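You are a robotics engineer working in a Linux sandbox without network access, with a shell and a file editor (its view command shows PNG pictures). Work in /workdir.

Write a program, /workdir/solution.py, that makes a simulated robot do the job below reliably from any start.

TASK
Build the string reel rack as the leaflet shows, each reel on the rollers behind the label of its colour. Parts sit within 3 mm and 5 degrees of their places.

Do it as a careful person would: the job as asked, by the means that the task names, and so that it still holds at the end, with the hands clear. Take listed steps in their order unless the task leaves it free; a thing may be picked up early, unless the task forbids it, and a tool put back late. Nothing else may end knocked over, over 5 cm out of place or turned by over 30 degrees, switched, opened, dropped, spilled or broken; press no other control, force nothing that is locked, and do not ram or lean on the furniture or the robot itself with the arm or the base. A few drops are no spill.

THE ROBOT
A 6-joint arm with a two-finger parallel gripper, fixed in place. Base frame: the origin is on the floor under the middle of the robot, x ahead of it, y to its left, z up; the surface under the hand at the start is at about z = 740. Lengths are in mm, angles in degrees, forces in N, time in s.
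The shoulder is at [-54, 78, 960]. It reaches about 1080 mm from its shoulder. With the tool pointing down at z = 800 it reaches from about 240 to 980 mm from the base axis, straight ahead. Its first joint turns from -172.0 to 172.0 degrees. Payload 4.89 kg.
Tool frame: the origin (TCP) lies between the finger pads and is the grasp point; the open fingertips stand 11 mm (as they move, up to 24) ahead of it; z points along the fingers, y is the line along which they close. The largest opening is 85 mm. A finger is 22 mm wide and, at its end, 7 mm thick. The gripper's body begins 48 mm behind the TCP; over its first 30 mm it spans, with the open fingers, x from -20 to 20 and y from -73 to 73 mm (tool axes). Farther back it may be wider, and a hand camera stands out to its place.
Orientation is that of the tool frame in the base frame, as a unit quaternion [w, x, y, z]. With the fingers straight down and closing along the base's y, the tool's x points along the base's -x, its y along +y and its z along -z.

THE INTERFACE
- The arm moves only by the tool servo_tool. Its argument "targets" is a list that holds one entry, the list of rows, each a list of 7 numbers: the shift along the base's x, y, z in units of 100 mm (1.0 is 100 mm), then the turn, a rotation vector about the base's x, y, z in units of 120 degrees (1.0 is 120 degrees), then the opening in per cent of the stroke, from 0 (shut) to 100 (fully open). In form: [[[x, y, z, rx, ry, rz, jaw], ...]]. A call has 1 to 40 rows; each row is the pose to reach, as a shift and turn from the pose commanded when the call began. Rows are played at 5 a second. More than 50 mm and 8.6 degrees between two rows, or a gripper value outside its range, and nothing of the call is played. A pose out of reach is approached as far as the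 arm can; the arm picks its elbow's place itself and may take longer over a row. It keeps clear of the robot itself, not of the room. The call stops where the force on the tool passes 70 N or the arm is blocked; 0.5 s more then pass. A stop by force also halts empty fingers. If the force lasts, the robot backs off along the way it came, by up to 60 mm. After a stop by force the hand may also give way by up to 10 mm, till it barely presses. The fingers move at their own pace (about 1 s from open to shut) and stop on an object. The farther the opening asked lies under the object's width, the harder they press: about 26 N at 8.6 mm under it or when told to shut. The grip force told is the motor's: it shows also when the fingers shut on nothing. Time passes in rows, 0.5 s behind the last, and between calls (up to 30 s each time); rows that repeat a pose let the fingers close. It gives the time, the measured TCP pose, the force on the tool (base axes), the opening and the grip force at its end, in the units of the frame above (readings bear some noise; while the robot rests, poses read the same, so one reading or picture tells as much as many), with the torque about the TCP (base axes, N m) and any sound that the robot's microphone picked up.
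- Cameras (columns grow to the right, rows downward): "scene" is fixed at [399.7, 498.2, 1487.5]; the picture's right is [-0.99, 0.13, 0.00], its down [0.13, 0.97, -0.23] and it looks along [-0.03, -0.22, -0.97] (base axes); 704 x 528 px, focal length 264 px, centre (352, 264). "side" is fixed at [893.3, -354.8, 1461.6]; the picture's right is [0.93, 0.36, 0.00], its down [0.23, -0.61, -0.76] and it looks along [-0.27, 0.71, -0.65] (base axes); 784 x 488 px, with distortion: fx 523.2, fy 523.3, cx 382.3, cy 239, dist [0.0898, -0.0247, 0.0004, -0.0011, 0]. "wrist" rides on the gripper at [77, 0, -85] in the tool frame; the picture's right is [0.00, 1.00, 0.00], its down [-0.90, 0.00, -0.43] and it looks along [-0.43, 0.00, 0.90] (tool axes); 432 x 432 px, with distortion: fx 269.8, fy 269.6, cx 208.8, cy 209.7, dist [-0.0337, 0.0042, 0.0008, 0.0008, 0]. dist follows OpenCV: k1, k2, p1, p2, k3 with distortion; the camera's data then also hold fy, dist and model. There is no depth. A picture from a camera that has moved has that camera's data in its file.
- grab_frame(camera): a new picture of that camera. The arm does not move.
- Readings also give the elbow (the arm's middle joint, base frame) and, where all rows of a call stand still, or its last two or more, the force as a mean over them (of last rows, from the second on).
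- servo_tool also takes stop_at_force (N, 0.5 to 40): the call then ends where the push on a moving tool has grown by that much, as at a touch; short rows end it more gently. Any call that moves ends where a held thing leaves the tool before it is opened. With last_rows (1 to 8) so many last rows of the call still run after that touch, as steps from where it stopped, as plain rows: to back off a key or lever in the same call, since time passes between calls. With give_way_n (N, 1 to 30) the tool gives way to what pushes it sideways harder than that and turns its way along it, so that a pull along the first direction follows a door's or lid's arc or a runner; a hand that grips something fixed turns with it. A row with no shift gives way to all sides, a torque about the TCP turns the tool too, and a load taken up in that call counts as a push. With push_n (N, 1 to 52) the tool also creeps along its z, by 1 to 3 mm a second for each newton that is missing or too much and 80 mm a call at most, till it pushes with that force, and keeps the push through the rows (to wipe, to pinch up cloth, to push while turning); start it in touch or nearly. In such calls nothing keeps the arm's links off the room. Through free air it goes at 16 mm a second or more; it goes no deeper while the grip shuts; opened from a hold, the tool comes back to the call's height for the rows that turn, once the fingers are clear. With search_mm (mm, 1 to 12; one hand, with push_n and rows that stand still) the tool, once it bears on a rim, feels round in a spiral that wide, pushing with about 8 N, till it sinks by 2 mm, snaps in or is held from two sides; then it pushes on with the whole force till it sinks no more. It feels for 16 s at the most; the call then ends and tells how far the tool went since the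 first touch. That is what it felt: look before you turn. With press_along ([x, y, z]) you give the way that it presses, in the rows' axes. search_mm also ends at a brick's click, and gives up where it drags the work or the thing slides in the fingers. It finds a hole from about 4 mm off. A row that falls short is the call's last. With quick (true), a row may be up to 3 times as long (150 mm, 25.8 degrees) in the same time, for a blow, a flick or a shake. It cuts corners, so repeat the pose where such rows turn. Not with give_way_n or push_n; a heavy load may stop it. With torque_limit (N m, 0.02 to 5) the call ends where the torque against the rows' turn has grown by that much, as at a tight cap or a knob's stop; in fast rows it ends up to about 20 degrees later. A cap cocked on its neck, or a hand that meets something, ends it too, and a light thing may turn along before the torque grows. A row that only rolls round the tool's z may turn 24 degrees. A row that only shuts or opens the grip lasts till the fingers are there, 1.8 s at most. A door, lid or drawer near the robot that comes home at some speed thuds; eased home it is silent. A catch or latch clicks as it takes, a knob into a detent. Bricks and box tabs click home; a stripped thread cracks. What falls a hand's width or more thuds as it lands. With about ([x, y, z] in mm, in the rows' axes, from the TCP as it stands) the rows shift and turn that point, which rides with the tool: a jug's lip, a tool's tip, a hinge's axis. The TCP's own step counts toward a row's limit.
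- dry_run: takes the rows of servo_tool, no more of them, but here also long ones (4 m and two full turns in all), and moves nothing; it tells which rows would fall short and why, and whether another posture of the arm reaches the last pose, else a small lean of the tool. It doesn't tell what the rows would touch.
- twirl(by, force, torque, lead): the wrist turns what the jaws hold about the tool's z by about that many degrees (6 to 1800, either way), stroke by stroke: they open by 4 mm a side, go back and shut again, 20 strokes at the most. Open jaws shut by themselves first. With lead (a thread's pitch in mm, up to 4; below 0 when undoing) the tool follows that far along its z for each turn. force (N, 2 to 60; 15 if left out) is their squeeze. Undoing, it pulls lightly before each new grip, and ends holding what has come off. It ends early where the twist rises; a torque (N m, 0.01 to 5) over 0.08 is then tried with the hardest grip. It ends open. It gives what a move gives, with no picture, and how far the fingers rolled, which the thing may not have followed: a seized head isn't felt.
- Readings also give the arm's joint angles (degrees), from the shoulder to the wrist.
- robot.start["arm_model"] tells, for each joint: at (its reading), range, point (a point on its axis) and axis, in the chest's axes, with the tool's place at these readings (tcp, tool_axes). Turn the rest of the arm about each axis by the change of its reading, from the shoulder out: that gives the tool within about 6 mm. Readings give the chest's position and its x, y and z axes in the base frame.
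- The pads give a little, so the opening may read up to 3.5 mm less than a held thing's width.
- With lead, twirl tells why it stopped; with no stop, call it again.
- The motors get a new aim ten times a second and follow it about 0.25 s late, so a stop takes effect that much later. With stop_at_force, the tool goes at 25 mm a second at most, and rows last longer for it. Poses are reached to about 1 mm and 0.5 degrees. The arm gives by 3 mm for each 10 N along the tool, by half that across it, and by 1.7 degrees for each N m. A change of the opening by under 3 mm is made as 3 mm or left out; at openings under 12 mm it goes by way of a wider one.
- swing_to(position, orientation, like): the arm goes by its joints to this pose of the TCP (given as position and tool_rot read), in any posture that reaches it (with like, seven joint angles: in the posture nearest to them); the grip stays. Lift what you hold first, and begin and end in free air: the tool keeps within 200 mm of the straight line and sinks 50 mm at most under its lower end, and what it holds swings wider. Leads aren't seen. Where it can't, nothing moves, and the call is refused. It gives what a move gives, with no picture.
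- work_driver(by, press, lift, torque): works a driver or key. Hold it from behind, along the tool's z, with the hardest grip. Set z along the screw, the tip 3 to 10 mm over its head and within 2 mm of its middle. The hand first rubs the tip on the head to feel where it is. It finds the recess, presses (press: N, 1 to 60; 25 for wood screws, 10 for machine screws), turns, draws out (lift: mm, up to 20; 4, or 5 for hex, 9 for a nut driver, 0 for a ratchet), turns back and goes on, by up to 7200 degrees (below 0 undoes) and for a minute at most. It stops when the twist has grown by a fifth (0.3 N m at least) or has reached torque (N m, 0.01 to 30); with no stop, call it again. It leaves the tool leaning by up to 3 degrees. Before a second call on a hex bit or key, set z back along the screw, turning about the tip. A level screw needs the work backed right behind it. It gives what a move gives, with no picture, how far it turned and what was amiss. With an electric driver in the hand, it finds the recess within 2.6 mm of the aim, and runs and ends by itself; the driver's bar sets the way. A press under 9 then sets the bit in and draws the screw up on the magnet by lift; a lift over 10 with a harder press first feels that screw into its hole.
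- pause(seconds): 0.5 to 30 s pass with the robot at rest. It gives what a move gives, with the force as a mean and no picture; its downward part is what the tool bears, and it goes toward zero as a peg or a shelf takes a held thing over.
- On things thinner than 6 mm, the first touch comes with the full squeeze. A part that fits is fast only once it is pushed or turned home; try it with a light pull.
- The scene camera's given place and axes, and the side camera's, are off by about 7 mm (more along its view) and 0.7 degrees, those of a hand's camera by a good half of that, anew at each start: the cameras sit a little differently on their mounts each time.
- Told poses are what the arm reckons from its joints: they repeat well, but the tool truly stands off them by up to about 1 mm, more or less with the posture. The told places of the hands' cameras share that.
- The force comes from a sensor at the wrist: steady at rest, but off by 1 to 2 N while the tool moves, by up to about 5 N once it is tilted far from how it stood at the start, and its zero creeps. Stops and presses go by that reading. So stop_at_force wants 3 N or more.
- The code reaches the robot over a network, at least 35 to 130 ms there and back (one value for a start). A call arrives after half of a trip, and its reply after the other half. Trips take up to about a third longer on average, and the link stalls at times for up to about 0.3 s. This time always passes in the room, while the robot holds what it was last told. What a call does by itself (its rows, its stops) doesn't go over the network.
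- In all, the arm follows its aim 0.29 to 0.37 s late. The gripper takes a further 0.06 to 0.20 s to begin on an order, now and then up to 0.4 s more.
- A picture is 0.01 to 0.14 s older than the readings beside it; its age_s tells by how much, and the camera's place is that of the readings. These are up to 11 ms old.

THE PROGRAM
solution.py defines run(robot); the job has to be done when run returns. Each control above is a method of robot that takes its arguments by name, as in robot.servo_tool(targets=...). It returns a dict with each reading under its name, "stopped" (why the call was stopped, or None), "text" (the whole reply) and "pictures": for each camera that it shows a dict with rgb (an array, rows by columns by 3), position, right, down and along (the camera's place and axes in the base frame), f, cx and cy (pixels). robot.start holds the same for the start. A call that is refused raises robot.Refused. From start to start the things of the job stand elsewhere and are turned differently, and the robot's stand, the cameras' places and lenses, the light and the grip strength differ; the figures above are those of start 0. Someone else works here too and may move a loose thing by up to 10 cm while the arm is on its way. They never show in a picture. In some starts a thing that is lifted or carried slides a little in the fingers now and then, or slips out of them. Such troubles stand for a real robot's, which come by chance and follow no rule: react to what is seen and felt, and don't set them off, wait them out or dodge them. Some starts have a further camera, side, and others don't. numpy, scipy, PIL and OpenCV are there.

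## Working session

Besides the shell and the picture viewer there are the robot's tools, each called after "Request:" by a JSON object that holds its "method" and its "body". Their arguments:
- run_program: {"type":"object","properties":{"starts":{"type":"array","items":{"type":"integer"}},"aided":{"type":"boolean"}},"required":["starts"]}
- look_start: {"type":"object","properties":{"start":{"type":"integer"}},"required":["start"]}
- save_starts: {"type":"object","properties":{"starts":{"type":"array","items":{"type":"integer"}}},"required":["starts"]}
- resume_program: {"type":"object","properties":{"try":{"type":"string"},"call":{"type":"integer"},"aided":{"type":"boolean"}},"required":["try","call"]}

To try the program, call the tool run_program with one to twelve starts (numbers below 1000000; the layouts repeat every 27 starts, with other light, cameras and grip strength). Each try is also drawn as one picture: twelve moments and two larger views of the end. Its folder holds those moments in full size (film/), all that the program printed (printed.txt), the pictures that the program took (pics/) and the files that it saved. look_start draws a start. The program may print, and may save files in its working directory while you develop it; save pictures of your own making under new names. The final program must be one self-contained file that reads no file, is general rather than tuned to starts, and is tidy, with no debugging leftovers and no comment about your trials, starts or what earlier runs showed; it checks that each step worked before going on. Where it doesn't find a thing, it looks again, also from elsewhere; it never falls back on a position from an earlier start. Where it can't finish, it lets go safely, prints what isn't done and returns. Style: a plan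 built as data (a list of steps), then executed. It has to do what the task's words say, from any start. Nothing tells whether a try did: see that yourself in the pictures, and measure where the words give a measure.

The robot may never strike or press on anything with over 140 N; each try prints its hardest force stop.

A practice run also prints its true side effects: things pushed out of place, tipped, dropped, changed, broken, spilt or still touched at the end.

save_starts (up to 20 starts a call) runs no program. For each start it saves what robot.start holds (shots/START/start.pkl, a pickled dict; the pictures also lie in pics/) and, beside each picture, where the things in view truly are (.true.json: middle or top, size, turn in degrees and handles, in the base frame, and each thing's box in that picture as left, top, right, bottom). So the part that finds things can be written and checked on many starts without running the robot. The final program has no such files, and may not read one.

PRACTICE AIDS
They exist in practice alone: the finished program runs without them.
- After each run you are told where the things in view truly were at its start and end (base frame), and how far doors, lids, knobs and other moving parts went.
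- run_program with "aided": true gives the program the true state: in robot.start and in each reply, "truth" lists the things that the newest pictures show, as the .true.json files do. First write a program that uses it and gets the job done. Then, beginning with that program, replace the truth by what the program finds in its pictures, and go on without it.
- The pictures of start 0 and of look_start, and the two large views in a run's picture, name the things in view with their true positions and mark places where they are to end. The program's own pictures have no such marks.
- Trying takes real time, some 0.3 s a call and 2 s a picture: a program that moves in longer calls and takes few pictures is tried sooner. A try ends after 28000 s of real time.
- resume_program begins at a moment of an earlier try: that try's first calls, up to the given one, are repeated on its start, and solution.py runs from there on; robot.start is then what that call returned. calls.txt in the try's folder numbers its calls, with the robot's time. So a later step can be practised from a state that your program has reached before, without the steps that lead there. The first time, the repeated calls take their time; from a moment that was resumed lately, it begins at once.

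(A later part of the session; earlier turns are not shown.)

View /workdir/dev/a.png

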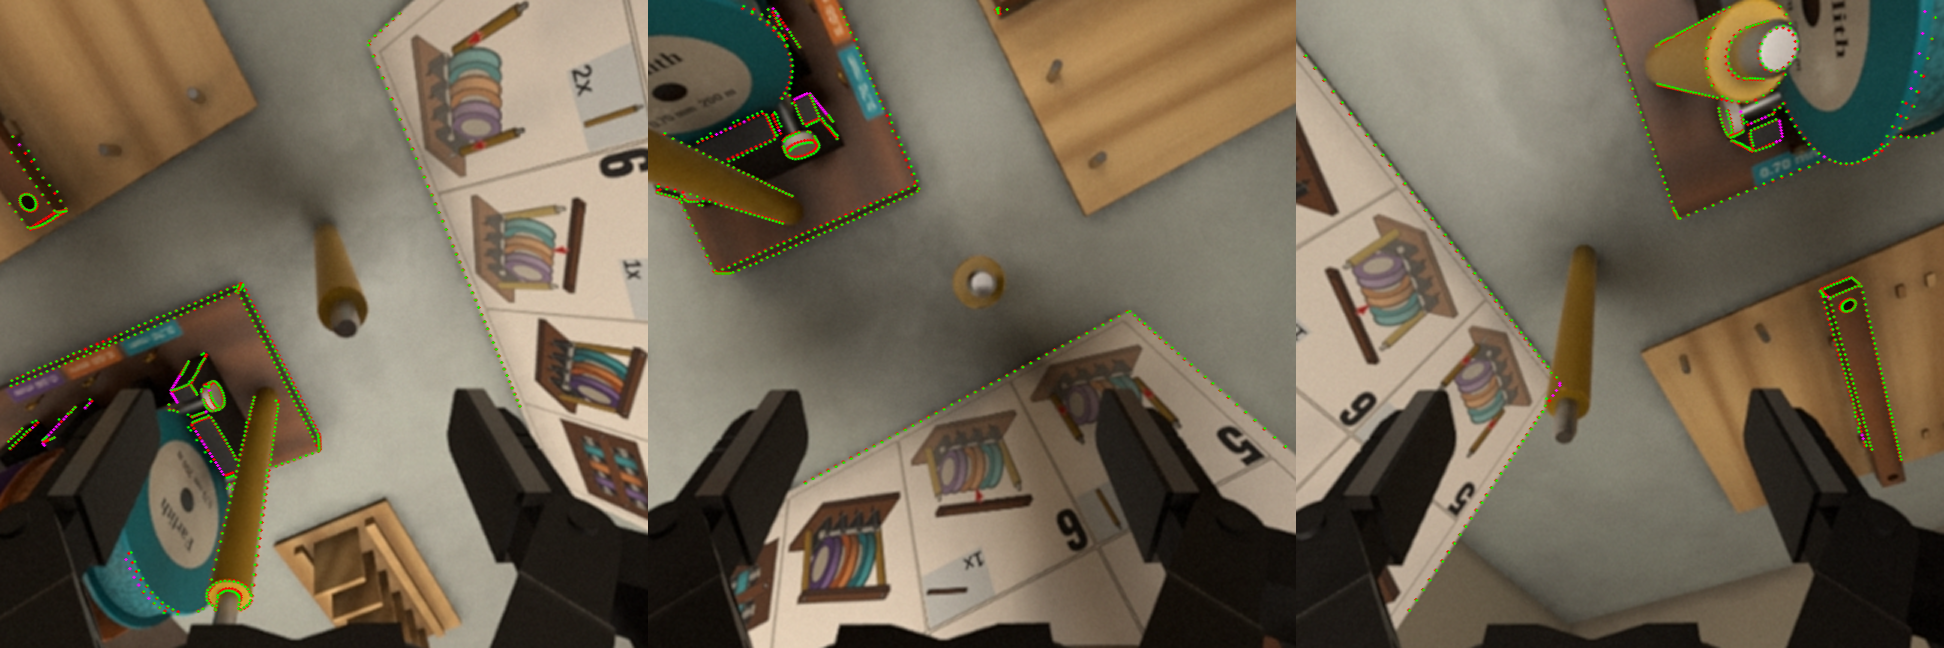

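```bash
cd /workdir && wc -l src/*.py && cat build.sh && cat src/10*.py src/20*.py src/30*.py
```

```text
  255 src/10_geometry.py
  166 src/20_kit.py
  216 src/30_vision.py
  194 src/40_finding.py
  146 src/50_arm.py
  111 src/60_grips.py
  224 src/70_scout.py
  391 src/80_build.py
 1703 total
#!/bin/bash
cd /workdir; cat src/*.py dev/hooks.py $1 > solution.py; cp solution.py dev/sol.py; python3 -c "import sys; sys.path.insert(0,'dev'); import sol"
"""Builds the string reel rack: dividers, rollers, reels, uprights, top bar.

Things are found with the wrist camera, first by colour and then by laying the edges of their
models on the pictures. Lengths are in mm, angles in degrees, poses are 4 x 4 matrices.
"""
import functools
import heapq
import itertools
from dataclasses import dataclass, field, replace

import cv2
import numpy as np
from numpy.linalg import inv, norm
from scipy.spatial import ConvexHull, KDTree
from scipy.spatial.transform import Rotation
from scipy.stats import qmc

TABLE = 740.0
FULL_OPENING = 85.0
X, Y, Z = np.eye(3)


class Setback(Exception):
    """A step went wrong and may be tried again. place tells where to look, if not below the hand."""

    def __init__(self, message, place=None):
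        super().__init__(message)
        self.place = place


class Bump(Setback):
    """The arm, or what it holds, ran into something."""


class Failure(Exception):
    """The job cannot be finished."""


# ---------------------------------------------------------------- poses

def pose_of(position=(0, 0, 0), axes=np.eye(3)):
    pose = np.eye(4)
    pose[:3, :3], pose[:3, 3] = axes, position
    return pose


def shift(x=0.0, y=0.0, z=0.0):
    return pose_of((x, y, z))


def turn(vector):
    return pose_of(axes=cv2.Rodrigues(np.radians(np.asarray(vector, float)))[0])


def about(point, motion):
    return pose_of(point) @ motion @ pose_of(-point)


def turn_vector(pose):
    return Rotation.from_matrix(pose[:3, :3]).as_rotvec(degrees=True)


def twist(six):
    return shift(*six[:3]) @ turn(six[3:])


def spot(pose):
    return pose[:3, 3]


def carry(pose, points):
    return np.asarray(points) @ pose[:3, :3].T + pose[:3, 3]


def unit(vectors):
    return vectors / np.maximum(norm(vectors, axis=-1, keepdims=True), 1e-9)


def bearing(vector):
    return np.degrees(np.arctan2(vector[1], vector[0]))


def wrap(angle):
    return (angle + 180) % 360 - 180


def angle_between(a, b):
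    return np.degrees(np.arccos(np.clip(unit(a) @ unit(b), -1, 1)))


def aligning(a, b):
    """The shortest turn that takes direction a to direction b."""
    return turn(unit(np.cross(a, b)) * angle_between(a, b))


# ---------------------------------------------------------------- shapes

class Solid:
    """A box, or with round_about the cylinder inside that box along this axis."""

    def __init__(self, low, high, round_about=None, pose=np.eye(4)):
        low, high = np.array(low, float), np.array(high, float)
        self.pose = pose @ pose_of((low + high) / 2)
        self.inverse = inv(self.pose)
        self.half = abs(high - low) / 2
        self.axis = round_about
        self.across = [] if round_about is None else [i for i in range(3) if i != round_about]
        self.flat = [i for i in range(3) if i not in self.across]
        self.radius = self.half[self.across[0]] if self.across else 0.0

    def distance(self, points):
        local = carry(self.inverse, points)
        beyond = abs(local[:, self.flat]) - self.half[self.flat]
        if self.across:
            beyond = np.column_stack([beyond, norm(local[:, self.across], axis=1) - self.radius])
        return norm(np.maximum(beyond, 0), axis=1) + np.minimum(beyond.max(axis=1), 0)

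    def hides(self, points, eye, grow):
        """Which of the points lie behind the solid, grown on all sides, as seen from the eye."""
        start = carry(self.inverse, points)
        way = carry(self.inverse, eye) - start + 1e-9
        half = self.half[self.flat] + grow
        walls = np.stack([(side * half - start[:, self.flat]) / way[:, self.flat] for side in (-1, 1)])
        enter, leave = walls.min(axis=0).max(axis=1), walls.max(axis=0).min(axis=1)
        if self.across:
            start, way = start[:, self.across], way[:, self.across]
            a, b = (way * way).sum(axis=1), (start * way).sum(axis=1)
            root = np.sqrt(np.maximum(b * b - a * ((start * start).sum(axis=1) - (self.radius + grow) ** 2), 0))
            enter, leave = np.maximum(enter, (-b - root) / a), np.minimum(leave, (-b + root) / a)
        return np.maximum(enter, 0) < np.minimum(leave, 1)

    def skin(self, spacing):
        """Points all over the surface."""
        ticks = [np.linspace(-1, 1, 1 + int(np.ceil(2 * half / spacing))) for half in self.half]
        for i in self.across:
            ticks[i] = np.linspace(-1, 1, max(5, len(ticks[i])))
        grid = np.stack(np.meshgrid(*ticks), axis=-1).reshape(-1, 3)
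        grid = grid[abs(grid).max(axis=1) == 1]
        if self.across:
            section = grid[:, self.across]
            grid[:, self.across] = unit(section) * abs(section).max(axis=1, keepdims=True)
        return carry(self.pose, grid * self.half)


def spread(points, count):
    """So many of the points, as far from each other as may be."""
    chosen, gaps = [], norm(points - points.mean(axis=0), axis=1) + 1000
    for _ in range(count):
        chosen.append(points[gaps.argmax()])
        gaps = np.minimum(gaps, norm(points - chosen[-1], axis=1))
    return np.array(chosen)


OUTLINE, MARK, RECESS, CREASE = range(4)
BEVEL = 0.35


class Shape:
    """Solids that take up room, and samples of the edges that show in pictures.

    An edge sample holds its point, its tangent, the normals of its two faces and its sort.
    """

    def __init__(self, *solids):
        self.solids = list(solids)
        self.limbed = []
        self.edges = np.zeros((0, 13))
        self.skin = np.vstack([solid.skin(7) for solid in solids])
        self.centre = (self.skin.min(axis=0) + self.skin.max(axis=0)) / 2
        self.radius = norm(self.skin - self.centre, axis=1).max()
        inside = qmc.scale(qmc.Halton(3, scramble=False).random(10000), self.skin.min(axis=0), self.skin.max(axis=0))
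        self.core = spread(inside[self.distance(inside) < -1], 60)

    @property
    def halo(self):
        """Points a little outside the core."""
        margin = max(8, self.radius / 12)
        points = self.centre + (self.core - self.centre) * (1 + margin / abs(self.core - self.centre).max(axis=0))
        return points[self.distance(points) > margin / 3]

    def _add(self, points, tangents, first, second, sort):
        columns = [np.broadcast_to(column, points.shape) for column in (points, tangents, first, second)]
        self.edges = np.vstack([self.edges, np.column_stack(columns + [np.full(len(points), sort)])])

    def line(self, a, b, first, second, sort=OUTLINE):
        length = norm(b - a)
        steps = np.linspace(1.5, length - 1.5, int(1.6 * length ** 0.6))
        self._add(a + steps[:, None] * unit(b - a), unit(b - a), first, second, sort)

    def loop(self, corners, normal, sort=OUTLINE):
        """The rim of a face whose corners run counter-clockwise about its normal."""
        corners = np.array(corners, float)
        for a, b in zip(corners, np.roll(corners, -1, axis=0)):
            if norm(b - a) > 5:
                self.line(a, b, normal, unit(np.cross(b - a, normal)), sort)

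    def prism(self, corners, normal, depth):
        """All edges of the body that reaches from a face to this depth behind it."""
        corners = np.array(corners, float)
        self.loop(corners, normal)
        self.loop(corners[::-1] - depth * normal, -normal)
        sides = unit(np.cross(np.roll(corners, -1, axis=0) - corners, normal))
        for corner, before, after in zip(corners, np.roll(sides, 1, axis=0), sides):
            if np.cross(before, after) @ normal > 0:
                self.line(corner, corner - depth * normal, before, after)
            else:
                fillet = corner + 0.6 * BEVEL * (before + after)
                self.line(fillet, fillet - depth * normal, before, after, CREASE)

    def circle(self, centre, normal, radius, sort=OUTLINE):
        angles = np.linspace(0, 2 * np.pi, int(10 * radius ** 0.5), endpoint=False)[:, None]
        spokes = np.cos(angles) * np.roll(normal, 1) + np.sin(angles) * np.roll(normal, 2)
        self._add(centre + radius * spokes, np.cross(normal, spokes), normal, spokes, sort)

    def cylinders(self, *solids):
        for solid in solids:
            self.limbed.append(solid)
            for normal in (solid.pose[:3, solid.axis], -solid.pose[:3, solid.axis]):
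                self.circle(spot(solid.pose) + normal * solid.half[solid.axis], normal, solid.radius)

    def distance(self, points):
        return np.min([solid.distance(points) for solid in self.solids], axis=0)

    def hides(self, points, eye, grow):
        return np.any([solid.hides(points, eye, grow) for solid in self.solids], axis=0)

    def contour(self, eye):
        """Points, tangents, outward directions and sorts of the edges seen from the eye."""
        points, tangents, first, second, sorts = np.split(self.edges, [3, 6, 9, 12], axis=1)
        facing = np.array([(unit(eye - points) * normal).sum(axis=1, keepdims=True) for normal in (first, second)])
        sorts = np.where((sorts == OUTLINE) & (facing.min(axis=0) > 0.12), CREASE, sorts)
        shown = np.where(sorts == OUTLINE, facing.prod(axis=0) < 0, facing[0] > 0)[:, 0]
        front, flank = np.where(facing[0] > facing[1], (first, second), (second, first))
        points = points - BEVEL * (sorts == CREASE) * np.cross(front, np.cross(flank, front))
        rows = [np.hstack([points, tangents, second + first * (sorts == OUTLINE), sorts])[shown]]
        for solid in self.limbed:
            axis, half = solid.pose[:3, solid.axis], solid.half[solid.axis]
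            toward = np.cross(axis, np.cross(eye - spot(solid.pose), axis))
            share = solid.radius / max(norm(toward), solid.radius)
            steps = np.linspace(1.2 - half, half - 1.2, int(1.6 * (2 * half) ** 0.6))
            for side in (-1, 1) if share < 1 else ():
                out = share * unit(toward) + side * np.sqrt(1 - share ** 2) * np.cross(axis, unit(toward))
                limb = spot(solid.pose) + solid.radius * out + steps[:, None] * axis
                rows.append(np.hstack([limb, np.tile([*axis, *out, OUTLINE], (len(limb), 1))]))
        rows = np.vstack(rows)
        rows = rows[~self.hides(rows[:, :3], eye, -0.15)]
        before_itself = self.hides(eye + 3 * (rows[:, :3] + 0.7 * rows[:, 6:9] - eye), eye, -0.15)
        rows[before_itself & (rows[:, 9] == OUTLINE), 9] = MARK
        return rows[:, :3], rows[:, 3:6], rows[:, 6:9], rows[:, 9]


def rectangle(x0, x1, y0, y1, z):
    return [(x0, y0, z), (x1, y0, z), (x1, y1, z), (x0, y1, z)]


# ---------------------------------------------------------------- the kit
# Every part is gripped across its y. The base's origin is on its top, midway between its pins.

BASE_HEIGHT, SLOT_DEPTH, PIN_HEIGHT = 22.0, 12.0, 24.0
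SLOTS, BAYS, PINS, NOTCHES = (-81, -27, 27, 81), (-54, 0, 54), (-116, 116), (-35, 35)
LABEL_Y = -84.0
DIVIDER_TOP = 60 - SLOT_DEPTH
ROLLER_LEVEL = DIVIDER_TOP - 10
REEL_LEVEL = ROLLER_LEVEL + np.sqrt(66 ** 2 - 35.6 ** 2)
SHOULDER, TENON_TOP = 168.0, 186.0


def base_shape():
    pins = [Solid((x - 4, -4, 0), (x + 4, 4, PIN_HEIGHT), 2) for x in PINS]
    eyelets = [Solid((x - 6, -73, 0), (x + 6, -70, 22)) for x in BAYS]
    shape = Shape(Solid((-135, -92, -BASE_HEIGHT), (135, 70, 0)), *pins, *eyelets)
    shape.prism(rectangle(-135, 135, -91.9, 70.1, 0), Z, BASE_HEIGHT)
    for x in SLOTS:
        shape.loop(rectangle(x - 8.7, x + 8.7, -55.6, 55.6, 0)[::-1], Z, RECESS)
    for x in PINS:
        shape.circle(np.array([x, 0, PIN_HEIGHT]), Z, 3.0, MARK)
    shape.core = np.array([(x, y, -2) for x in np.linspace(-130, 130, 15) for y in np.linspace(-87, 65, 8)
                           if abs(x) > 100 or y > 60])
    return shape


def divider_shape():
    teeth = [Solid((a, -8, 0), (b, 8, 30)) for a, b in ((-55, -41.6), (-28.4, 28.4), (41.6, 55))]
    shape = Shape(Solid((-55, -8, -30), (55, 8, 14)), *teeth)
    half = [(55, -30), (55, 30), (44, 30), (41.6, 26), (41.6, 14), (28.4, 14), (28.4, 26), (26, 30)]
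    profile = half + [(-x, z) for x, z in half[::-1]]
    shape.prism([(x, -8, z) for x, z in profile], -Y, 16)
    return shape


def roller_shape():
    caps = [Solid((side * 90.5, -10, -10), (side * 96.5, 10, 10), 0) for side in (-1, 1)]
    shape = Shape(Solid((-90.5, -6, -6), (90.5, 6, 6), 0), *caps)
    shape.cylinders(*shape.solids)
    return shape


def reel_shape():
    flanges = [Solid((-60, side * 12, -60), (60, side * 15, 60), 1) for side in (-1, 1)]
    shape = Shape(Solid((-55, -12, -55), (55, 12, 55), 1), *flanges)
    shape.cylinders(*flanges)
    shape.core = np.array([carry(turn(angle * Y), (0, y, radius)) for angle in range(-72, 73, 8)
                           for y, radius in ((-13, 58), (0, 54), (13, 58))])
    return shape


def upright_shape():
    shape = Shape(Solid((-10, -10, 0), (10, 10, SHOULDER), 2), Solid((-5, -5, SHOULDER), (5, 5, TENON_TOP - 3), 2))
    shape.cylinders(shape.solids[0])
    shape.limbed.append(shape.solids[1])
    shape.circle(SHOULDER * Z, Z, 5.1, MARK)
    shape.circle(TENON_TOP * Z, Z, 3.5, MARK)
    return shape


def bar_shape():
    shape = Shape(Solid((-130, -12, -7), (130, 12, 7)))
    shape.prism(rectangle(-130, 130, -12, 12, 7), Z, 14)
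    for x, side in itertools.product(PINS, (-1, 1)):
        shape.circle(np.array([x, 0, 7 * side]), side * Z, 5.7, MARK)
    return shape


def leaflet_shape():
    lean = shift(0, -96.5, 5) @ turn(60 * X)
    shape = Shape(Solid((-210, 0, -3), (210, 300, 0), pose=lean))
    shape.solids.append(Solid((-205, 30, 0), (205, 96, 170)))
    shape.loop(carry(lean, rectangle(-210, 210, 0, 300, 0)), lean[:3, 2], MARK)
    return shape


def fingertip(opening):
    """How far the fingertips stand ahead of the TCP."""
    return np.sqrt(57.5 ** 2 - (opening / 2 - 5.7) ** 2) - 33


def link(a, b, width, thickness):
    """A bar of the gripper's linkage between two points (y, z) of the tool frame."""
    way = np.subtract(b, a)
    return Solid((-width / 2, -thickness / 2, -thickness / 2), (width / 2, norm(way) + thickness / 2, thickness / 2),
                 pose=shift(0, *a) @ turn(bearing(way) * X))


@functools.lru_cache(maxsize=None)
def hand_shape(opening):
    """The gripper and its camera in the tool frame."""
    inner, tip = opening / 2, fingertip(opening)
    crank = np.radians(32.6) - np.arcsin((inner - 5.7) / 57.5)
    knuckle = np.array([30.6 + 31.8 * np.cos(crank), -83.5 + 31.8 * np.sin(crank)])
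    solids = [Solid((-20, -38, -90), (20, 38, -54)), Solid((-38, -38, -240), (38, 38, -80), 2),
              Solid((-57, -18, -130), (-37, 18, -85)), Solid((37, -8, -135), (70, 8, -108)),
              Solid((64, -22, -125), (102, 22, -80))]
    for side in (-1, 1):
        mirror = np.array([side, 1])
        joint, heel = mirror * (inner + 7.5, tip - 44.5), mirror * (inner + 25.5, tip - 51)
        solids += [Solid((-11, side * inner, tip - 38), (11, side * (inner + 7.5), tip)),
                   Solid((-8, side * inner, tip - 38), (8, side * (inner + 10.5), tip - 7.5)),
                   Solid((-8, side * inner, tip - 38), (8, side * (inner + 14), tip - 11)),
                   link(joint, heel, 27, 13), link(mirror * (13.2, -77.5), joint, 39, 12),
                   link(mirror * knuckle, heel, 27, 13), link(mirror * (30.6, -83.5), mirror * knuckle, 27, 13)]
    return Shape(*solids)


@dataclass(eq=False)
class Kind:
    """A sort of thing: its model, the turns that leave it the same, and how it is handled."""
    name: str
    shape: Shape
    colour: str
    spin_axis: int = None       # the axis that it is round about
    flips: tuple = ()           # axes about which half a turn changes nothing
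    width: float = 0.0          # across the grip
    lift: float = 0.0           # straight up, till it is free of where it was kept
    engage: float = 0.0         # how far above its seat it meets the rack
    tumbles: tuple = ()         # turns in which it may lie when it does not stand as in the rack
    floors: tuple = (0,)        # heights over the table at which it may stand
    ends: tuple = (0 * X,)      # its points that must come down exactly over their places
    waists: tuple = ()          # points about which it looks much the same when turned upside down

    def likenesses(self, step=15):
        flips = [np.eye(4)] + [turn(180 * axis) for axis in self.flips]
        if self.spin_axis is None:
            return flips
        return [turn(angle * np.eye(3)[self.spin_axis]) @ flip for angle in range(0, 360, step) for flip in flips]


BASE = Kind("base", base_shape(), "brown")
LEAFLET = Kind("leaflet", leaflet_shape(), "white", floors=(3.5,))
DIVIDER = Kind("divider", divider_shape(), "black", None, (Z,), 16, 70, SLOT_DEPTH,
               (30 * X, 60 * X, 90 * X, 180 * X, 90 * Y), (0, 8, BASE_HEIGHT), (55 * X - 30 * Z, -55 * X - 30 * Z), (0 * Z,))
ROLLER = Kind("roller", roller_shape(), "steel", 0, (Z,), 12, 40, 20, (), (0, 8), (85 * X, -85 * X))
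UPRIGHT = Kind("upright", upright_shape(), "yellow", 2, (), 20, 70, PIN_HEIGHT, (90 * X,), (0, 8), waists=(SHOULDER / 2 * Z,))
BAR = Kind("top bar", bar_shape(), "brown", None, (X, Y, Z), 24, 40, TENON_TOP - SHOULDER, (30 * X, 90 * X), (0, 8, 16), tuple(x * X for x in PINS))
REELS = {colour: Kind(f"{colour} reel", reel_shape(), colour, 1, (Z,), 30, 75, 14, (), (8, BASE_HEIGHT + REEL_LEVEL - 60))
         for colour in ("teal", "purple", "orange")}
PARTS = {UPRIGHT: 2, **{reel: 1 for reel in REELS.values()}, BAR: 1, DIVIDER: 4, ROLLER: 2}


@dataclass(eq=False)
class Thing:
    kind: Kind
    pose: np.ndarray

    @property
    def centre(self):
        return carry(self.pose, self.kind.shape.centre)

    @property
    def skin(self):
        return carry(self.pose, self.kind.shape.skin)

    @property
    def core(self):
        return carry(self.pose, self.kind.shape.core)

    def distance(self, points):
        return self.kind.shape.distance(carry(inv(self.pose), points))

    def misfit(self, pose):
        """How far the thing stands out of the room that it would fill at that pose."""
        return Thing(self.kind, pose).distance(self.skin).max()
# ---------------------------------------------------------------- seeing

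FIXED = 1e-4
LEVEL = (10, 10, FIXED, FIXED, FIXED, 5)
LOOSE = (5, 5, 4, 8, 8, 5)


COLOURS = {     # hue and saturation, from and to, in a picture whose table is grey
    "brown": (-5, 24.5, 0.16, 0.72), "orange": (16, 28, 0.42, 0.9), "yellow": (31, 55, 0.58, 1.1),
    "teal": (175, 206, 0.22, 1.1), "purple": (245, 305, 0.14, 1.1), "white": (-30, 35, 0.045, 0.17),
    "grey": (-90, 360, -1, 0.07)}


class Camera:
    """What is learnt about the wrist camera: how it sits off its told place, and how it tints the table."""

    def __init__(self):
        self.error, self.tint = np.eye(4), np.ones(3)


def told_pose(picture):
    axes = np.column_stack([picture["right"], picture["down"], picture["along"]])
    return pose_of(picture["position"], Rotation.from_matrix(axes).as_matrix())


def sample(image, pixels, interpolation=cv2.INTER_LINEAR):
    """The image at a two-dimensional array of pixel positions."""
    columns, rows = (np.ascontiguousarray(pixels[..., i], np.float32) for i in (0, 1))
    return cv2.remap(image, columns, rows, interpolation)


def band(values, low, high, softness):
    return np.clip(np.minimum(values - low, high - values) / softness + 0.5, 0, 1)


class View:
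    """A wrist picture without distortion, and which of its pixels the hand leaves free."""

    def __init__(self, picture, tool, opening, camera):
        self.told, self.tool, self.camera = told_pose(picture), tool, camera
        self.focal = np.array([picture["f"], picture.get("fy", picture["f"])])
        self.middle = np.array([picture["cx"], picture["cy"]])
        self.lens = lens = np.array([[self.focal[0], 0, self.middle[0]], [0, self.focal[1], self.middle[1]], [0, 0, 1]])
        rgb = np.asarray(picture["rgb"], np.float32)
        maps = cv2.initUndistortRectifyMap(lens, np.asarray(picture.get("dist", np.zeros(5)), float), None, lens,
                                           rgb.shape[1::-1], cv2.CV_32FC1)
        self.rgb = cv2.remap(rgb, *maps, cv2.INTER_CUBIC, borderMode=cv2.BORDER_REPLICATE).clip(0, 255)
        self.free = np.pad(self.beside(hand_shape(round(opening)), tool, 4)[5:-5, 5:-5], 5)
        self.colour = functools.lru_cache(maxsize=None)(self._colour)

    @property
    def pose(self):
        return self.told @ self.camera.error

    def project(self, points):
        local = carry(inv(self.pose), points)
        return local[..., :2] / np.maximum(local[..., 2:], 1) * self.focal + self.middle

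    def at(self, image, points):
        return sample(image, self.project(points)[None])[0]

    def beside(self, shape, pose, margin):
        """Marks the pixels that lie more than the margin outside a shape's silhouette."""
        covered = np.zeros(self.rgb.shape[:2], np.uint8)
        for solid in shape.solids:
            points = carry(pose, solid.skin(20))
            points = points[carry(inv(self.pose), points)[:, 2] > 20]
            if len(points):
                cv2.fillConvexPoly(covered, cv2.convexHull(self.project(points).round().astype(np.int32)), 1)
        return 1 - cv2.dilate(covered, np.ones((2 * margin + 1,) * 2, np.uint8))

    def filtered(self, image, operation, size):
        """Opens or closes the image with a square that measures this size on the table."""
        side = int(size * self.focal[0] / max(self.pose[2, 3] - TABLE - 20, 100)) | 1
        return cv2.morphologyEx(image, operation, np.ones((side, side), np.uint8))

    def _colour(self, name):
        """How well each pixel goes with a colour, from 0 to 1."""
        rgb = cv2.GaussianBlur(self.rgb / self.camera.tint.astype(np.float32), (0, 0), 0.8)
        hue, saturation, value = cv2.split(cv2.cvtColor(rgb, cv2.COLOR_RGB2HSV))
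        if name in COLOURS:
            first, last, pale, deep = COLOURS[name]
            fits = band((hue + 45) % 360 - 45, first, last, 3) * band(saturation, pale, deep, 0.01 + max(pale, 0) / 6)
            if name == "white":
                return self.filtered(cv2.medianBlur(fits * (value > 0.65 * np.percentile(value, 90)), 5), cv2.MORPH_CLOSE, 60)
            return fits
        if name == "black":
            shade = value / (self.filtered(value, cv2.MORPH_CLOSE, 130) + 1)
            return band(shade * (1 + saturation), -1, 0.66, 0.15)
        grey = band(saturation, -1, 0.29, 0.1)
        gleam = band(value / (self.filtered(value, cv2.MORPH_OPEN, 14) + 1), 1.25, 100, 0.2)
        return np.maximum(grey - self.filtered(grey, cv2.MORPH_OPEN, 22), grey * self.filtered(gleam, cv2.MORPH_DILATE, 6))

    def shows(self, points, others=()):
        """Which of the points are in the picture and hidden by neither the hand nor the other things."""
        if not len(points):
            return np.zeros(0, bool)
        shown = sample(self.free, self.project(points)[None], cv2.INTER_NEAREST)[0] > 0
        eye = spot(self.pose)
        rays = unit(points - eye)
        for thing in others:
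            near = shown & (norm(np.cross(rays, thing.centre - eye), axis=1) < thing.kind.shape.radius + 3)
            if near.any():
                local = inv(thing.pose)
                shown[near] = ~thing.kind.shape.hides(carry(local, points[near]), carry(local, eye), 1.5)
        return shown


@dataclass
class Matches:
    """Model points, and the picture's edges that were found across them."""
    points: np.ndarray
    normals: np.ndarray
    pixels: np.ndarray
    found: np.ndarray
    sorts: np.ndarray

    def misses(self, view, pose):
        return ((self.pixels - view.project(carry(pose, self.points))) * self.normals).sum(axis=1)

    def hits(self, view, pose):
        """Which edges lie within a pixel or half a millimetre of the model's."""
        scale = view.focal[0] / norm(carry(pose, self.points) - spot(view.pose), axis=1)
        return self.found & (abs(self.misses(view, pose)) < np.maximum(1, scale / 2))


def match_edges(view, thing, others, reach):
    """Looks for the thing's edges up to reach pixels from where they should be."""
    points, tangents, outward, sorts = thing.kind.shape.contour(carry(inv(thing.pose), spot(view.pose)))
    shown = view.shows(carry(thing.pose, points), others)
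    points, tangents, outward, sorts = points[shown], tangents[shown], outward[shown], sorts[shown]
    if not len(points):
        return Matches(points, np.zeros((0, 2)), np.zeros((0, 2)), np.zeros(0, bool), sorts)
    pixels, ahead, outside = (view.project(carry(thing.pose, p)) for p in (points, points + tangents, points + outward))
    along = unit(ahead - pixels)
    normals = along[:, ::-1] * (1, -1)
    normals *= np.where(((outside - pixels) * normals).sum(axis=1) < 0, -1, 1)[:, None]
    offsets = np.arange(-reach - 1, reach + 1.01, 0.5)
    across = pixels[:, None] + offsets[:, None] * normals[:, None]
    profile = np.mean([sample(view.rgb, across + k * along[:, None], cv2.INTER_CUBIC) for k in (-1.2, 0, 1.2)], axis=0)
    change, offsets = profile[:, 2:] - profile[:, :-2], offsets[2:-2]
    brighter_outside = np.where(sorts == RECESS, -1, (sorts == OUTLINE) * (thing.kind.colour == "black"))
    slope = norm(change, axis=2) * (change.sum(axis=2) * brighter_outside[:, None] >= 0)
    before, here, after = slope[:, :-2], slope[:, 1:-1], slope[:, 2:]
    contrast = here / (norm(profile[:, 2:-2], axis=2) + 60)
    merit = contrast * (here >= before) * (here >= after) * np.exp(-0.5 * (offsets / reach) ** 2)
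    best = np.arange(len(points)), merit.argmax(axis=1)
    bend = np.minimum(before[best] - 2 * here[best] + after[best], -1e-6)
    offset = offsets[best[1]] + np.clip(0.25 * (before[best] - after[best]) / bend, -0.5, 0.5)
    return Matches(points, normals, pixels + offset[:, None] * normals, merit[best] > 0.035, sorts)


def pixel_gradients(view, points, normals):
    """How many pixels along its normal each point's image goes per mm along the base's axes."""
    local = carry(inv(view.pose), points)
    flat = normals * view.focal / local[:, 2:]
    return np.column_stack([flat, -(flat * local[:, :2]).sum(axis=1) / local[:, 2]]) @ view.pose[:3, :3].T


def twist_gradients(points, gradients, frame):
    """The same per mm and per degree of a twist in the given frame."""
    gradients = gradients @ frame[:3, :3]
    return np.hstack([gradients, np.radians(np.cross(carry(inv(frame), points), gradients))])


@dataclass
class Fit:
    pose: np.ndarray
    samples: int
    support: float      # the share of the thing's edges that the pictures bear out
    merit: float        # the same with more weight on the few edges that run across a part seen from its end

    def __lt__(self, other):
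        return self.merit < other.merit

    def doubted(self, doubt):
        return replace(self, merit=self.merit - doubt)


def fit_edges(thing, views, others, frame, leeway, reaches=(6, 4, 2.5, 1.5), calibrate=False):
    """Finds the pose near the thing's at which its edges lie on the pictures'.

    leeway tells how far it may be off along and about the frame's axes. Blur makes outlines swell,
    which is solved for too, and with calibrate so is the camera's mount.
    """
    camera = views[0].camera
    first_error = camera.error
    stiffness = 1 / np.array([*leeway, *np.repeat((5, 0.7) if calibrate else (FIXED, FIXED), 3), 1]) ** 2
    state, pose = np.zeros(13), thing.pose

    def match(reach):
        return [(view, match_edges(view, Thing(thing.kind, pose), others, reach)) for view in views]

    for reach in reaches:
        matched = match(reach)
        for softness in (reach / 2, reach / 3, reach / 4):
            curvature, pull = np.diag(stiffness), -stiffness * state
            for view, matches in matched:
                points, swells = carry(pose, matches.points), matches.sorts == OUTLINE
                misses = matches.misses(view, pose) - state[12] * swells
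                gradients = pixel_gradients(view, points, matches.normals)
                rows = np.column_stack([twist_gradients(points, gradients, frame @ shift(*state[:3])),
                                        -twist_gradients(points, gradients, view.pose), swells])
                weights = matches.found / (1 + (misses / softness) ** 2) ** 2
                curvature += rows.T @ (rows * weights[:, None])
                pull += rows.T @ (weights * misses)
            state += np.linalg.solve(curvature, pull)
            pose = frame @ twist(state[:6]) @ inv(frame) @ thing.pose
            if calibrate:
                camera.error = first_error @ twist(state[6:12])
    matched = match(2.5)
    hits = np.concatenate([matches.hits(view, pose) for view, matches in matched])
    sure = np.concatenate([matches.sorts != CREASE for _, matches in matched])
    crosswise = np.concatenate([abs(matches.normals[:, 1]) > 0.7 for _, matches in matched])
    support = hits[sure].sum() / max(sure.sum(), 10)
    return Fit(pose, sure.sum(), support, 0.65 * support + 0.35 * hits[crosswise].sum() / (crosswise.sum() + 5))
```

```bash
cd /workdir && cat src/40*.py src/50*.py
```

```text
# ---------------------------------------------------------------- finding

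CREDIBLE = 0.47
AREA = np.array([(-200.0, -500.0), (1100.0, 1100.0)])
TABLE_GRID = np.array([(x, y, TABLE) for x in np.arange(*AREA[:, 0], 10) for y in np.arange(*AREA[:, 1], 10)])


def table_tint(views):
    """The commonest greyish tint at the table's level."""
    points = TABLE_GRID[abs(norm(TABLE_GRID[:, :2], axis=1) - 650) < 250]
    pixels = np.vstack([view.at(view.rgb, points)[view.shows(points)] for view in views]) + 1
    tints = pixels / pixels.mean(axis=1, keepdims=True)
    tints = tints[norm(tints - 1, axis=1) < 0.2]
    crowds = [tints[norm(tints - tint, axis=1) < 0.035] for tint in tints[::20]]
    return max(crowds, key=len).mean(axis=0) if crowds else np.ones(3)


def colour_votes(kind, view, known):
    """For each pixel, how it speaks for or against showing such a thing, and whether it has a say."""
    say = view.free.copy()
    for thing in known:
        if thing.kind is not BASE or kind.colour in ("brown", "orange"):
            say &= view.beside(thing.kind.shape, thing.pose, 1)
    doubt = 0.4 if kind is ROLLER else 0.6
    return np.dstack([(view.colour(kind.colour) - doubt) / (1 - doubt) * say, say]).astype(np.float32)


def colour_volume(kind, views, known, cell, levels):
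    """The mean vote of the views for each cell of the room over the table, by level, y and x."""
    size = tuple(np.ceil((AREA[1] - AREA[0]) / cell).astype(int))
    votes = [colour_votes(kind, view, known) for view in views]
    layers = []
    for level in range(levels):
        plane = np.array([[cell, 0, AREA[0, 0]], [0, cell, AREA[0, 1]], [0, 0, TABLE + level * cell], [0, 0, 1]])
        total = sum(cv2.warpPerspective(vote, view.lens @ inv(view.pose)[:3] @ plane, size,
                                        flags=cv2.WARP_INVERSE_MAP | cv2.INTER_LINEAR) for view, vote in zip(views, votes))
        layers.append(total[..., 0] / (total[..., 1] + 1))
    return np.array(layers)


def best_places(shape, rests, volume, cell, count):
    """The rests, shifted to where the volume has the colour within the shape and none around it."""
    probes, row = np.vstack([shape.core, shape.halo]), volume.shape[2]
    weights = np.where(shape.distance(probes) < 0, 1 / len(shape.core), -0.5 / len(shape.halo)).astype(np.float32)
    around = np.ones((int(shape.radius / cell / 3) | 1,) * 2, np.uint8)
    hopeful, trials = [np.flatnonzero(cv2.dilate(layer, around) > 0.4) for layer in volume], []
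    for rest in rests:
        steps = np.round((carry(rest, probes) - TABLE * Z) / cell).astype(int)
        steps[:, 2] = steps[:, 2].clip(0, len(volume) - 1)
        cells = hopeful[round(steps[weights > 0, 2].mean())]
        scores = volume.take(cells[:, None] + steps @ (1, row, volume[0].size), mode="clip") @ weights
        places = np.column_stack([cells % row, cells // row]) * cell + AREA[0]
        while len(scores) and scores.max() > 0.3:
            place = places[scores.argmax()]
            trials.append((scores.max(), shift(*place) @ rest))
            scores[norm(places - place, axis=1) < 6 * cell] = 0
    scores, trials = np.array([score for score, _ in trials]), np.array([pose for _, pose in trials])
    for _ in range(count):
        if not len(trials):
            break
        best = trials[scores.argmax()]
        yield best
        relative = inv(best) @ trials
        cores = np.einsum("nij,kj->nki", relative[:, :3, :3], shape.core) + relative[:, None, :3, 3]
        apart = shape.distance(cores.reshape(-1, 3)).reshape(len(trials), -1).max(axis=1)
        scores, trials = (scores - 0.15 * (apart < shape.radius))[apart > 3 * cell], trials[apart > 3 * cell]


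def likely_poses(kind, views, known, tumbles, floors, count):
    """For each of the tumbles, so many poses at which the colours suggest a thing of this kind."""
    shape = kind.shape
    cell = shape.solids[0].half.min() / 2 if kind.width else 8.0
    rests = [turn(tumble) @ pose_of(-shape.centre) for tumble in tumbles]
    heights = [carry(rest, shape.skin)[:, 2] for rest in rests]
    volume = colour_volume(kind, views, known, cell, int((np.ptp(heights, axis=1).max() + max(floors)) / cell) + 4)
    yaws = np.arange(0, 360, 90 * cell / shape.radius)
    for rest, height in zip(rests, heights):
        turned = [shift(z=TABLE + floor - height.min()) @ turn(yaw * Z) @ rest for floor in floors for yaw in yaws]
        for pose in best_places(shape, turned, volume, cell, count):
            yield pose
            if kind is BASE:
                yield about(carry(pose, shape.centre), turn(180 * Z)) @ pose


def colour_share(thing, views, others):
    """How much of the thing has its colour. The best view weighs most, since others may be dazzled."""
    fits = [view.at(view.colour(thing.kind.colour), thing.core)[view.shows(thing.core, others)] for view in views]
    overall = sum(map(np.sum, fits)) / (sum(map(len, fits)) + 5)
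    return max(overall, *((overall + 2 * fit.sum() / (len(fit) + 10)) / 3 for fit in fits))


@dataclass(order=True)
class Reading:
    """A thing that the views may show, and how well they bear it out, from 0 to 1."""
    merit: float = 0.0
    thing: Thing = field(default=None, compare=False)


def sharpened(kind, pose, views, others, leeway, reaches, trust=1.0):
    thing = Thing(kind, pose)
    views = [view for view in views if view.shows(thing.core).any()]
    if len(views) < 2:
        return Reading(0.0, thing)
    fit = fit_edges(thing, views, others, pose_of(thing.centre), leeway, reaches)
    thing.pose = fit.pose
    if any(other.distance(thing.core).min() < -3 for other in others if other.kind is not BASE):
        return Reading(0.0, thing)
    return Reading(trust * fit.support * fit.samples / (fit.samples + 20) * np.sqrt(colour_share(thing, views, others)), thing)


def best_reading(kind, pose, views, others):
    """The thing near a rough pose: standing level on one of its floors, or else lying anyhow."""
    if not kind.width:
        return sharpened(kind, pose, views, others, LEVEL, (20, 14, 9, 6, 4, 2))
    thing, level = sharpened(kind, pose, views, others, (5, 5, 3, FIXED, FIXED, 5), (5, 3.5, 2)).thing, Reading()
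    drop = min((thing.skin[:, 2].min() - TABLE - floor for floor in kind.floors), key=abs)
    if pose[2, 2] > 0.99 and abs(drop) < 10:
        flat = shift(z=-drop) @ about(thing.centre, aligning(pose[:3, 2], Z)) @ thing.pose
        level = sharpened(kind, flat, views, others, LEVEL, (3, 2, 1.5))
    if level.merit > 0.8:
        return level
    poses = [thing.pose] + [thing.pose @ about(point, turn(180 * X)) for point in kind.waists]
    loose, *upended = (sharpened(kind, pose, views, others, LOOSE, (4, 3, 2, 1.5), trust=0.87) for pose in poses)
    return max(level, loose, *(reading for reading in upended if reading.merit > 1.08 * loose.merit))


def find(kind, views, known, guesses=()):
    """The best reading of one more thing of this kind, besides the known ones."""
    searches = [([0 * X], kind.floors, 6)]
    if kind.width:
        searches += [(kind.tumbles, (0, 8, BASE_HEIGHT), 3)] * bool(kind.tumbles) + [([0 * X], range(0, 80, 6), 4)]
    best = Reading()
    for poses in itertools.chain([guesses], (likely_poses(kind, views, known, *search) for search in searches)):
        for pose in poses:
            best = max(best, best_reading(kind, pose, views, known))
            if best.merit > 0.75:
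                return best
        if best.merit > CREDIBLE and not kind.tumbles and poses is not guesses:
            break
    nudges = [pose_of((6 if kind.width else 40) * way) for way in (X, -X, Y, -Y)] if best.thing else []
    return max([best] + [best_reading(kind, best.thing.pose @ nudge, views, known) for nudge in nudges])


def read_labels(base, views):
    """The colours of the labels, bay by bay."""
    def share(colour, bay):
        points = carry(base.pose, [(bay + x, LABEL_Y + y, 0) for x in range(-20, 21, 4) for y in (-4, 0, 4)])
        return np.concatenate([view.at(view.colour(colour), points)[view.shows(points)] for view in views]).mean()

    colours = max(itertools.permutations(REELS), key=lambda order: sum(map(share, order, BAYS)))
    trace("labels", colours, list(map(share, colours, BAYS)))
    if not np.median(list(map(share, colours, BAYS))) > 0.3:
        raise Setback("the labels cannot be read")
    return colours


class Outline:
    """The convex outline of points as seen from above."""

    def __init__(self, *points):
        sides = ConvexHull(np.vstack(points)[:, :2]).equations
        self.outward, self.offsets = sides * (1, 1, 0), sides[:, 2]

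    def excess(self, points):
        """How far the points reach beyond each of its sides."""
        return (points @ self.outward.T).max(axis=0) + self.offsets


class Room:
    """Where the table is bare, how far its top is known to reach, and what is known to be free of walls."""

    def __init__(self, views, things):
        seen = np.array([view.shows(TABLE_GRID, things) for view in views])
        grey = np.array([view.at(view.colour("grey"), TABLE_GRID) for view in views])
        bare = (grey * seen).sum(axis=0) > 0.6 * np.maximum(seen.sum(axis=0), 2)
        self.clutter = KDTree(TABLE_GRID[~bare, :2])
        margins = self.margins(TABLE_GRID)
        self.bare_spots = TABLE_GRID[(margins > 40) & (TABLE_GRID[:, :2] % 30 == 0).all(axis=1)]
        self.top = np.vstack([TABLE_GRID[margins > 15], *(thing.skin for thing in things)])
        self.free = Outline(self.top, 150 * np.array([X, Y, -X, -Y]))

    def table(self):
        return Outline(self.top)

    def from_edge(self, points):
        """How far the points keep from the table's edge."""
        return -self.table.excess(points).max()

    def margins(self, points):
        """How far the table is bare around each of the points."""
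        return self.clutter.query(points[:, :2])[0]
# ---------------------------------------------------------------- moving

DOWN = turn(180 * Y)
CAMERA_IN_TOOL = np.array([77.0, 0.0, -85.0])
CAMERA_LEAN = 17.5
FOREARM_RADIUS = 65


def tool_pose(position, yaw, pitch=0.0):
    """The tool points down, its camera looks toward the yaw; pitch swings the fingers that way."""
    return pose_of(position) @ turn(yaw * Z) @ turn(-pitch * Y) @ DOWN


class Arm:
    def __init__(self, robot):
        self.robot = robot
        self._read(robot.start)
        self.aim, self.jaw = self.pose, FULL_OPENING
        model = robot.start["arm_model"]
        first, shoulder, _, elbow, wrist, _, flange = np.array(model["point"])
        sideways, outward, tcp = np.array(model["axis"][1]), -np.array(model["axis"][5]), np.array(model["tcp"])
        self.root = first + robot.start["chest position"]
        self.span = norm(np.cross(elbow - shoulder, sideways)) + norm(np.cross(wrist - elbow, sideways))
        self.side_offset, self.wrist_offset = (flange - first) @ sideways, (flange - wrist) @ outward
        self.tool_length = (wrist - tcp) @ np.cross(outward, sideways)

    def _read(self, reply):
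        w, x, y, z = reply["tool_rot"]
        self.pose = pose_of(reply["position"], Rotation.from_quat([x, y, z, w]).as_matrix())
        self.opening, self.force = reply["grip_width"], np.array(reply["wrist_force"])

    def _wrist(self, pose):
        """The first joint's angle, the way to the side of the arm, and from the wrist to the hand's hub."""
        hub = spot(pose) - self.tool_length * pose[:3, 2]
        first = bearing(hub - self.root) - np.degrees(np.arcsin(min(1, self.side_offset / norm((hub - self.root)[:2]))))
        sideways = turn(first * Z)[:3, 1]
        return first, hub, sideways, unit(np.cross(pose[:3, 2], sideways))

    def posture(self, pose):
        """The reach that is to spare at a pose, and the angles of the first and the last joint."""
        first, hub, sideways, outward = self._wrist(pose)
        stretch = norm(hub - self.wrist_offset * outward - self.side_offset * sideways - self.root)
        return self.span - stretch, first, bearing((-outward @ pose[:3, 0], outward @ pose[:3, 1]))

    def forearm(self, pose):
        """Points along the middle of the wrist and the forearm."""
        _, hub, sideways, outward = self._wrist(pose)
        bend = hub - self.wrist_offset * outward
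        wrist = bend - self.side_offset * sideways
        back = self.root - wrist
        elbow = wrist + back / 2 + unit(np.cross(sideways, back)) * np.sqrt(max(self.span ** 2 - back @ back, 0)) / 2
        return np.vstack([hub, np.linspace(bend, wrist, 3), np.linspace(wrist, elbow, 6)])

    def cramp(self, pose):
        """How much too near a pose is: low down the hand would meet the robot's body, high up the upper arm."""
        hub = self._wrist(pose)[1]
        return max(np.interp(hub[2] - self.tool_length, (780, 1040), (340, 440)) - norm(hub[:2]), 0)

    def reaches(self, pose):
        spare, _, last = self.posture(pose)
        return spare > 10 and abs(last) < 160 and not self.cramp(pose)

    def within_reach(self, pose):
        """The pose, shifted toward or away from the robot as far as it takes to be within reach."""
        inward = unit((self.root - self._wrist(pose)[1]) * (1, 1, 0))
        for _ in range(20):
            lacking = max(8 - self.posture(pose)[0], 0) - self.cramp(pose)
            if abs(lacking) < 0.1:
                break
            pose = pose_of(lacking * inward) @ pose
        return pose

    def _coordinates(self, pose):
        """Position, yaw and lean; the yaw is counted so that the last joint never passes its stop."""
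        upright = aligning(pose[:3, 2], -Z) @ pose
        _, first, last = self.posture(pose)
        yaw = first - last + wrap(bearing(-upright[:3, 0]) - first + last)
        return np.array([*spot(pose), yaw, *turn_vector(turn(-yaw * Z) @ pose @ DOWN)])

    def line(self, start, goal, step=45.0):
        """Rows from one pose to the next."""
        a, b = self._coordinates(start), self._coordinates(goal)
        count = int(np.ceil(max(norm((b - a)[:3]) / step, norm((b - a)[3:]) / 8, 1)))
        return [pose_of(c[:3]) @ turn(c[3] * Z) @ turn(c[4:]) @ DOWN for c in np.linspace(a, b, count + 1)[1:]]

    def play(self, poses, jaw=None, **options):
        """Plays the poses as rows. Tells whether they ended at a touch that was asked for."""
        gripped = self.opening if jaw is None and self.jaw == 0 else 0
        self.jaw = self.jaw if jaw is None else jaw
        for first in range(0, len(poses), 40):
            steps = [np.round([*(spot(pose) - spot(self.aim)) / 100, *turn_vector(pose @ inv(self.aim)) / 120], 3)
                     for pose in poses[first:first + 40]]
            rows = [step.tolist() + [float(100 * self.jaw / FULL_OPENING)] for step in steps]
            try:
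                reply = self.robot.servo_tool(targets=[rows], **options)
            except self.robot.Refused as refusal:
                raise Setback(f"a move was refused: {refusal}") from refusal
            self._read(reply)
            self.aim = pose_of(spot(self.aim) + 100 * steps[-1][:3], (turn(120 * steps[-1][3:]) @ self.aim)[:3, :3])
            stop = reply["stopped"] or ("a pose was out of reach" if "out of reach" in reply["text"] else "")
            if "row's line" in stop:
                way = unit(steps[-1][:3])
                self.aim = pose_of(way * (way @ (spot(self.pose) - spot(self.aim)))) @ self.aim
            elif stop or norm(spot(self.pose) - spot(self.aim)) > 12:
                self.aim = self.pose
            if self.opening < gripped - 7:
                raise Setback("the part slipped out of the fingers")
            if "as much as was asked" in stop:
                return True
            if stop:
                raise (Bump if "force" in stop or "blocked" in stop else Setback)(stop.split(";")[0])
        return False

    def move(self, *goals, step=45.0, rest=0, **options):
        poses = [self.aim]
        for goal in goals:
            poses += self.line(poses[-1], goal, step)
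        return self.play(poses[1:] + poses[-1:] * rest, **options)

    def ascent(self, pose, level):
        """Poses from this one up to a level, as straight as the reach allows."""
        rise = max(level - pose[2, 3], 0)
        return [self.within_reach(shift(z=z) @ pose) for z in np.linspace(0, rise, 1 + int(np.ceil(rise / 40)))]

    def set_jaw(self, opening):
        self.play([self.aim] * 2, jaw=opening)

    def settle(self, goal, points, tolerance=0.35):
        """Brings points of the tool frame finely over their places at the goal.

        The motors leave out very small steps, so the last row changes every coordinate distinctly.
        """
        wanted, errors = goal, []
        for attempt in range(8):
            side = (-1) ** attempt
            aside = pose_of(spot(wanted) + (2.6 * side, 2.6 * side, 6), (turn(np.full(3, 1.25 * side)) @ wanted)[:3, :3])
            self.play(self.line(self.aim, aside, 15) + [aside, wanted, wanted])
            miss = (carry(self.pose, points) - carry(goal, points))[:, :2]
            trace("settle", np.round(miss, 2).tolist())
            if norm(miss, axis=1).max() < tolerance + 0.03 * attempt:
                break
            errors.append([*(spot(self.pose) - spot(wanted)), *turn_vector(self.pose @ inv(wanted))])
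            bias = np.sum(errors, axis=0) / (len(errors) + 2)
            wanted = pose_of(spot(goal) - bias[:3], (turn(-bias[3:]) @ goal)[:3, :3])
```

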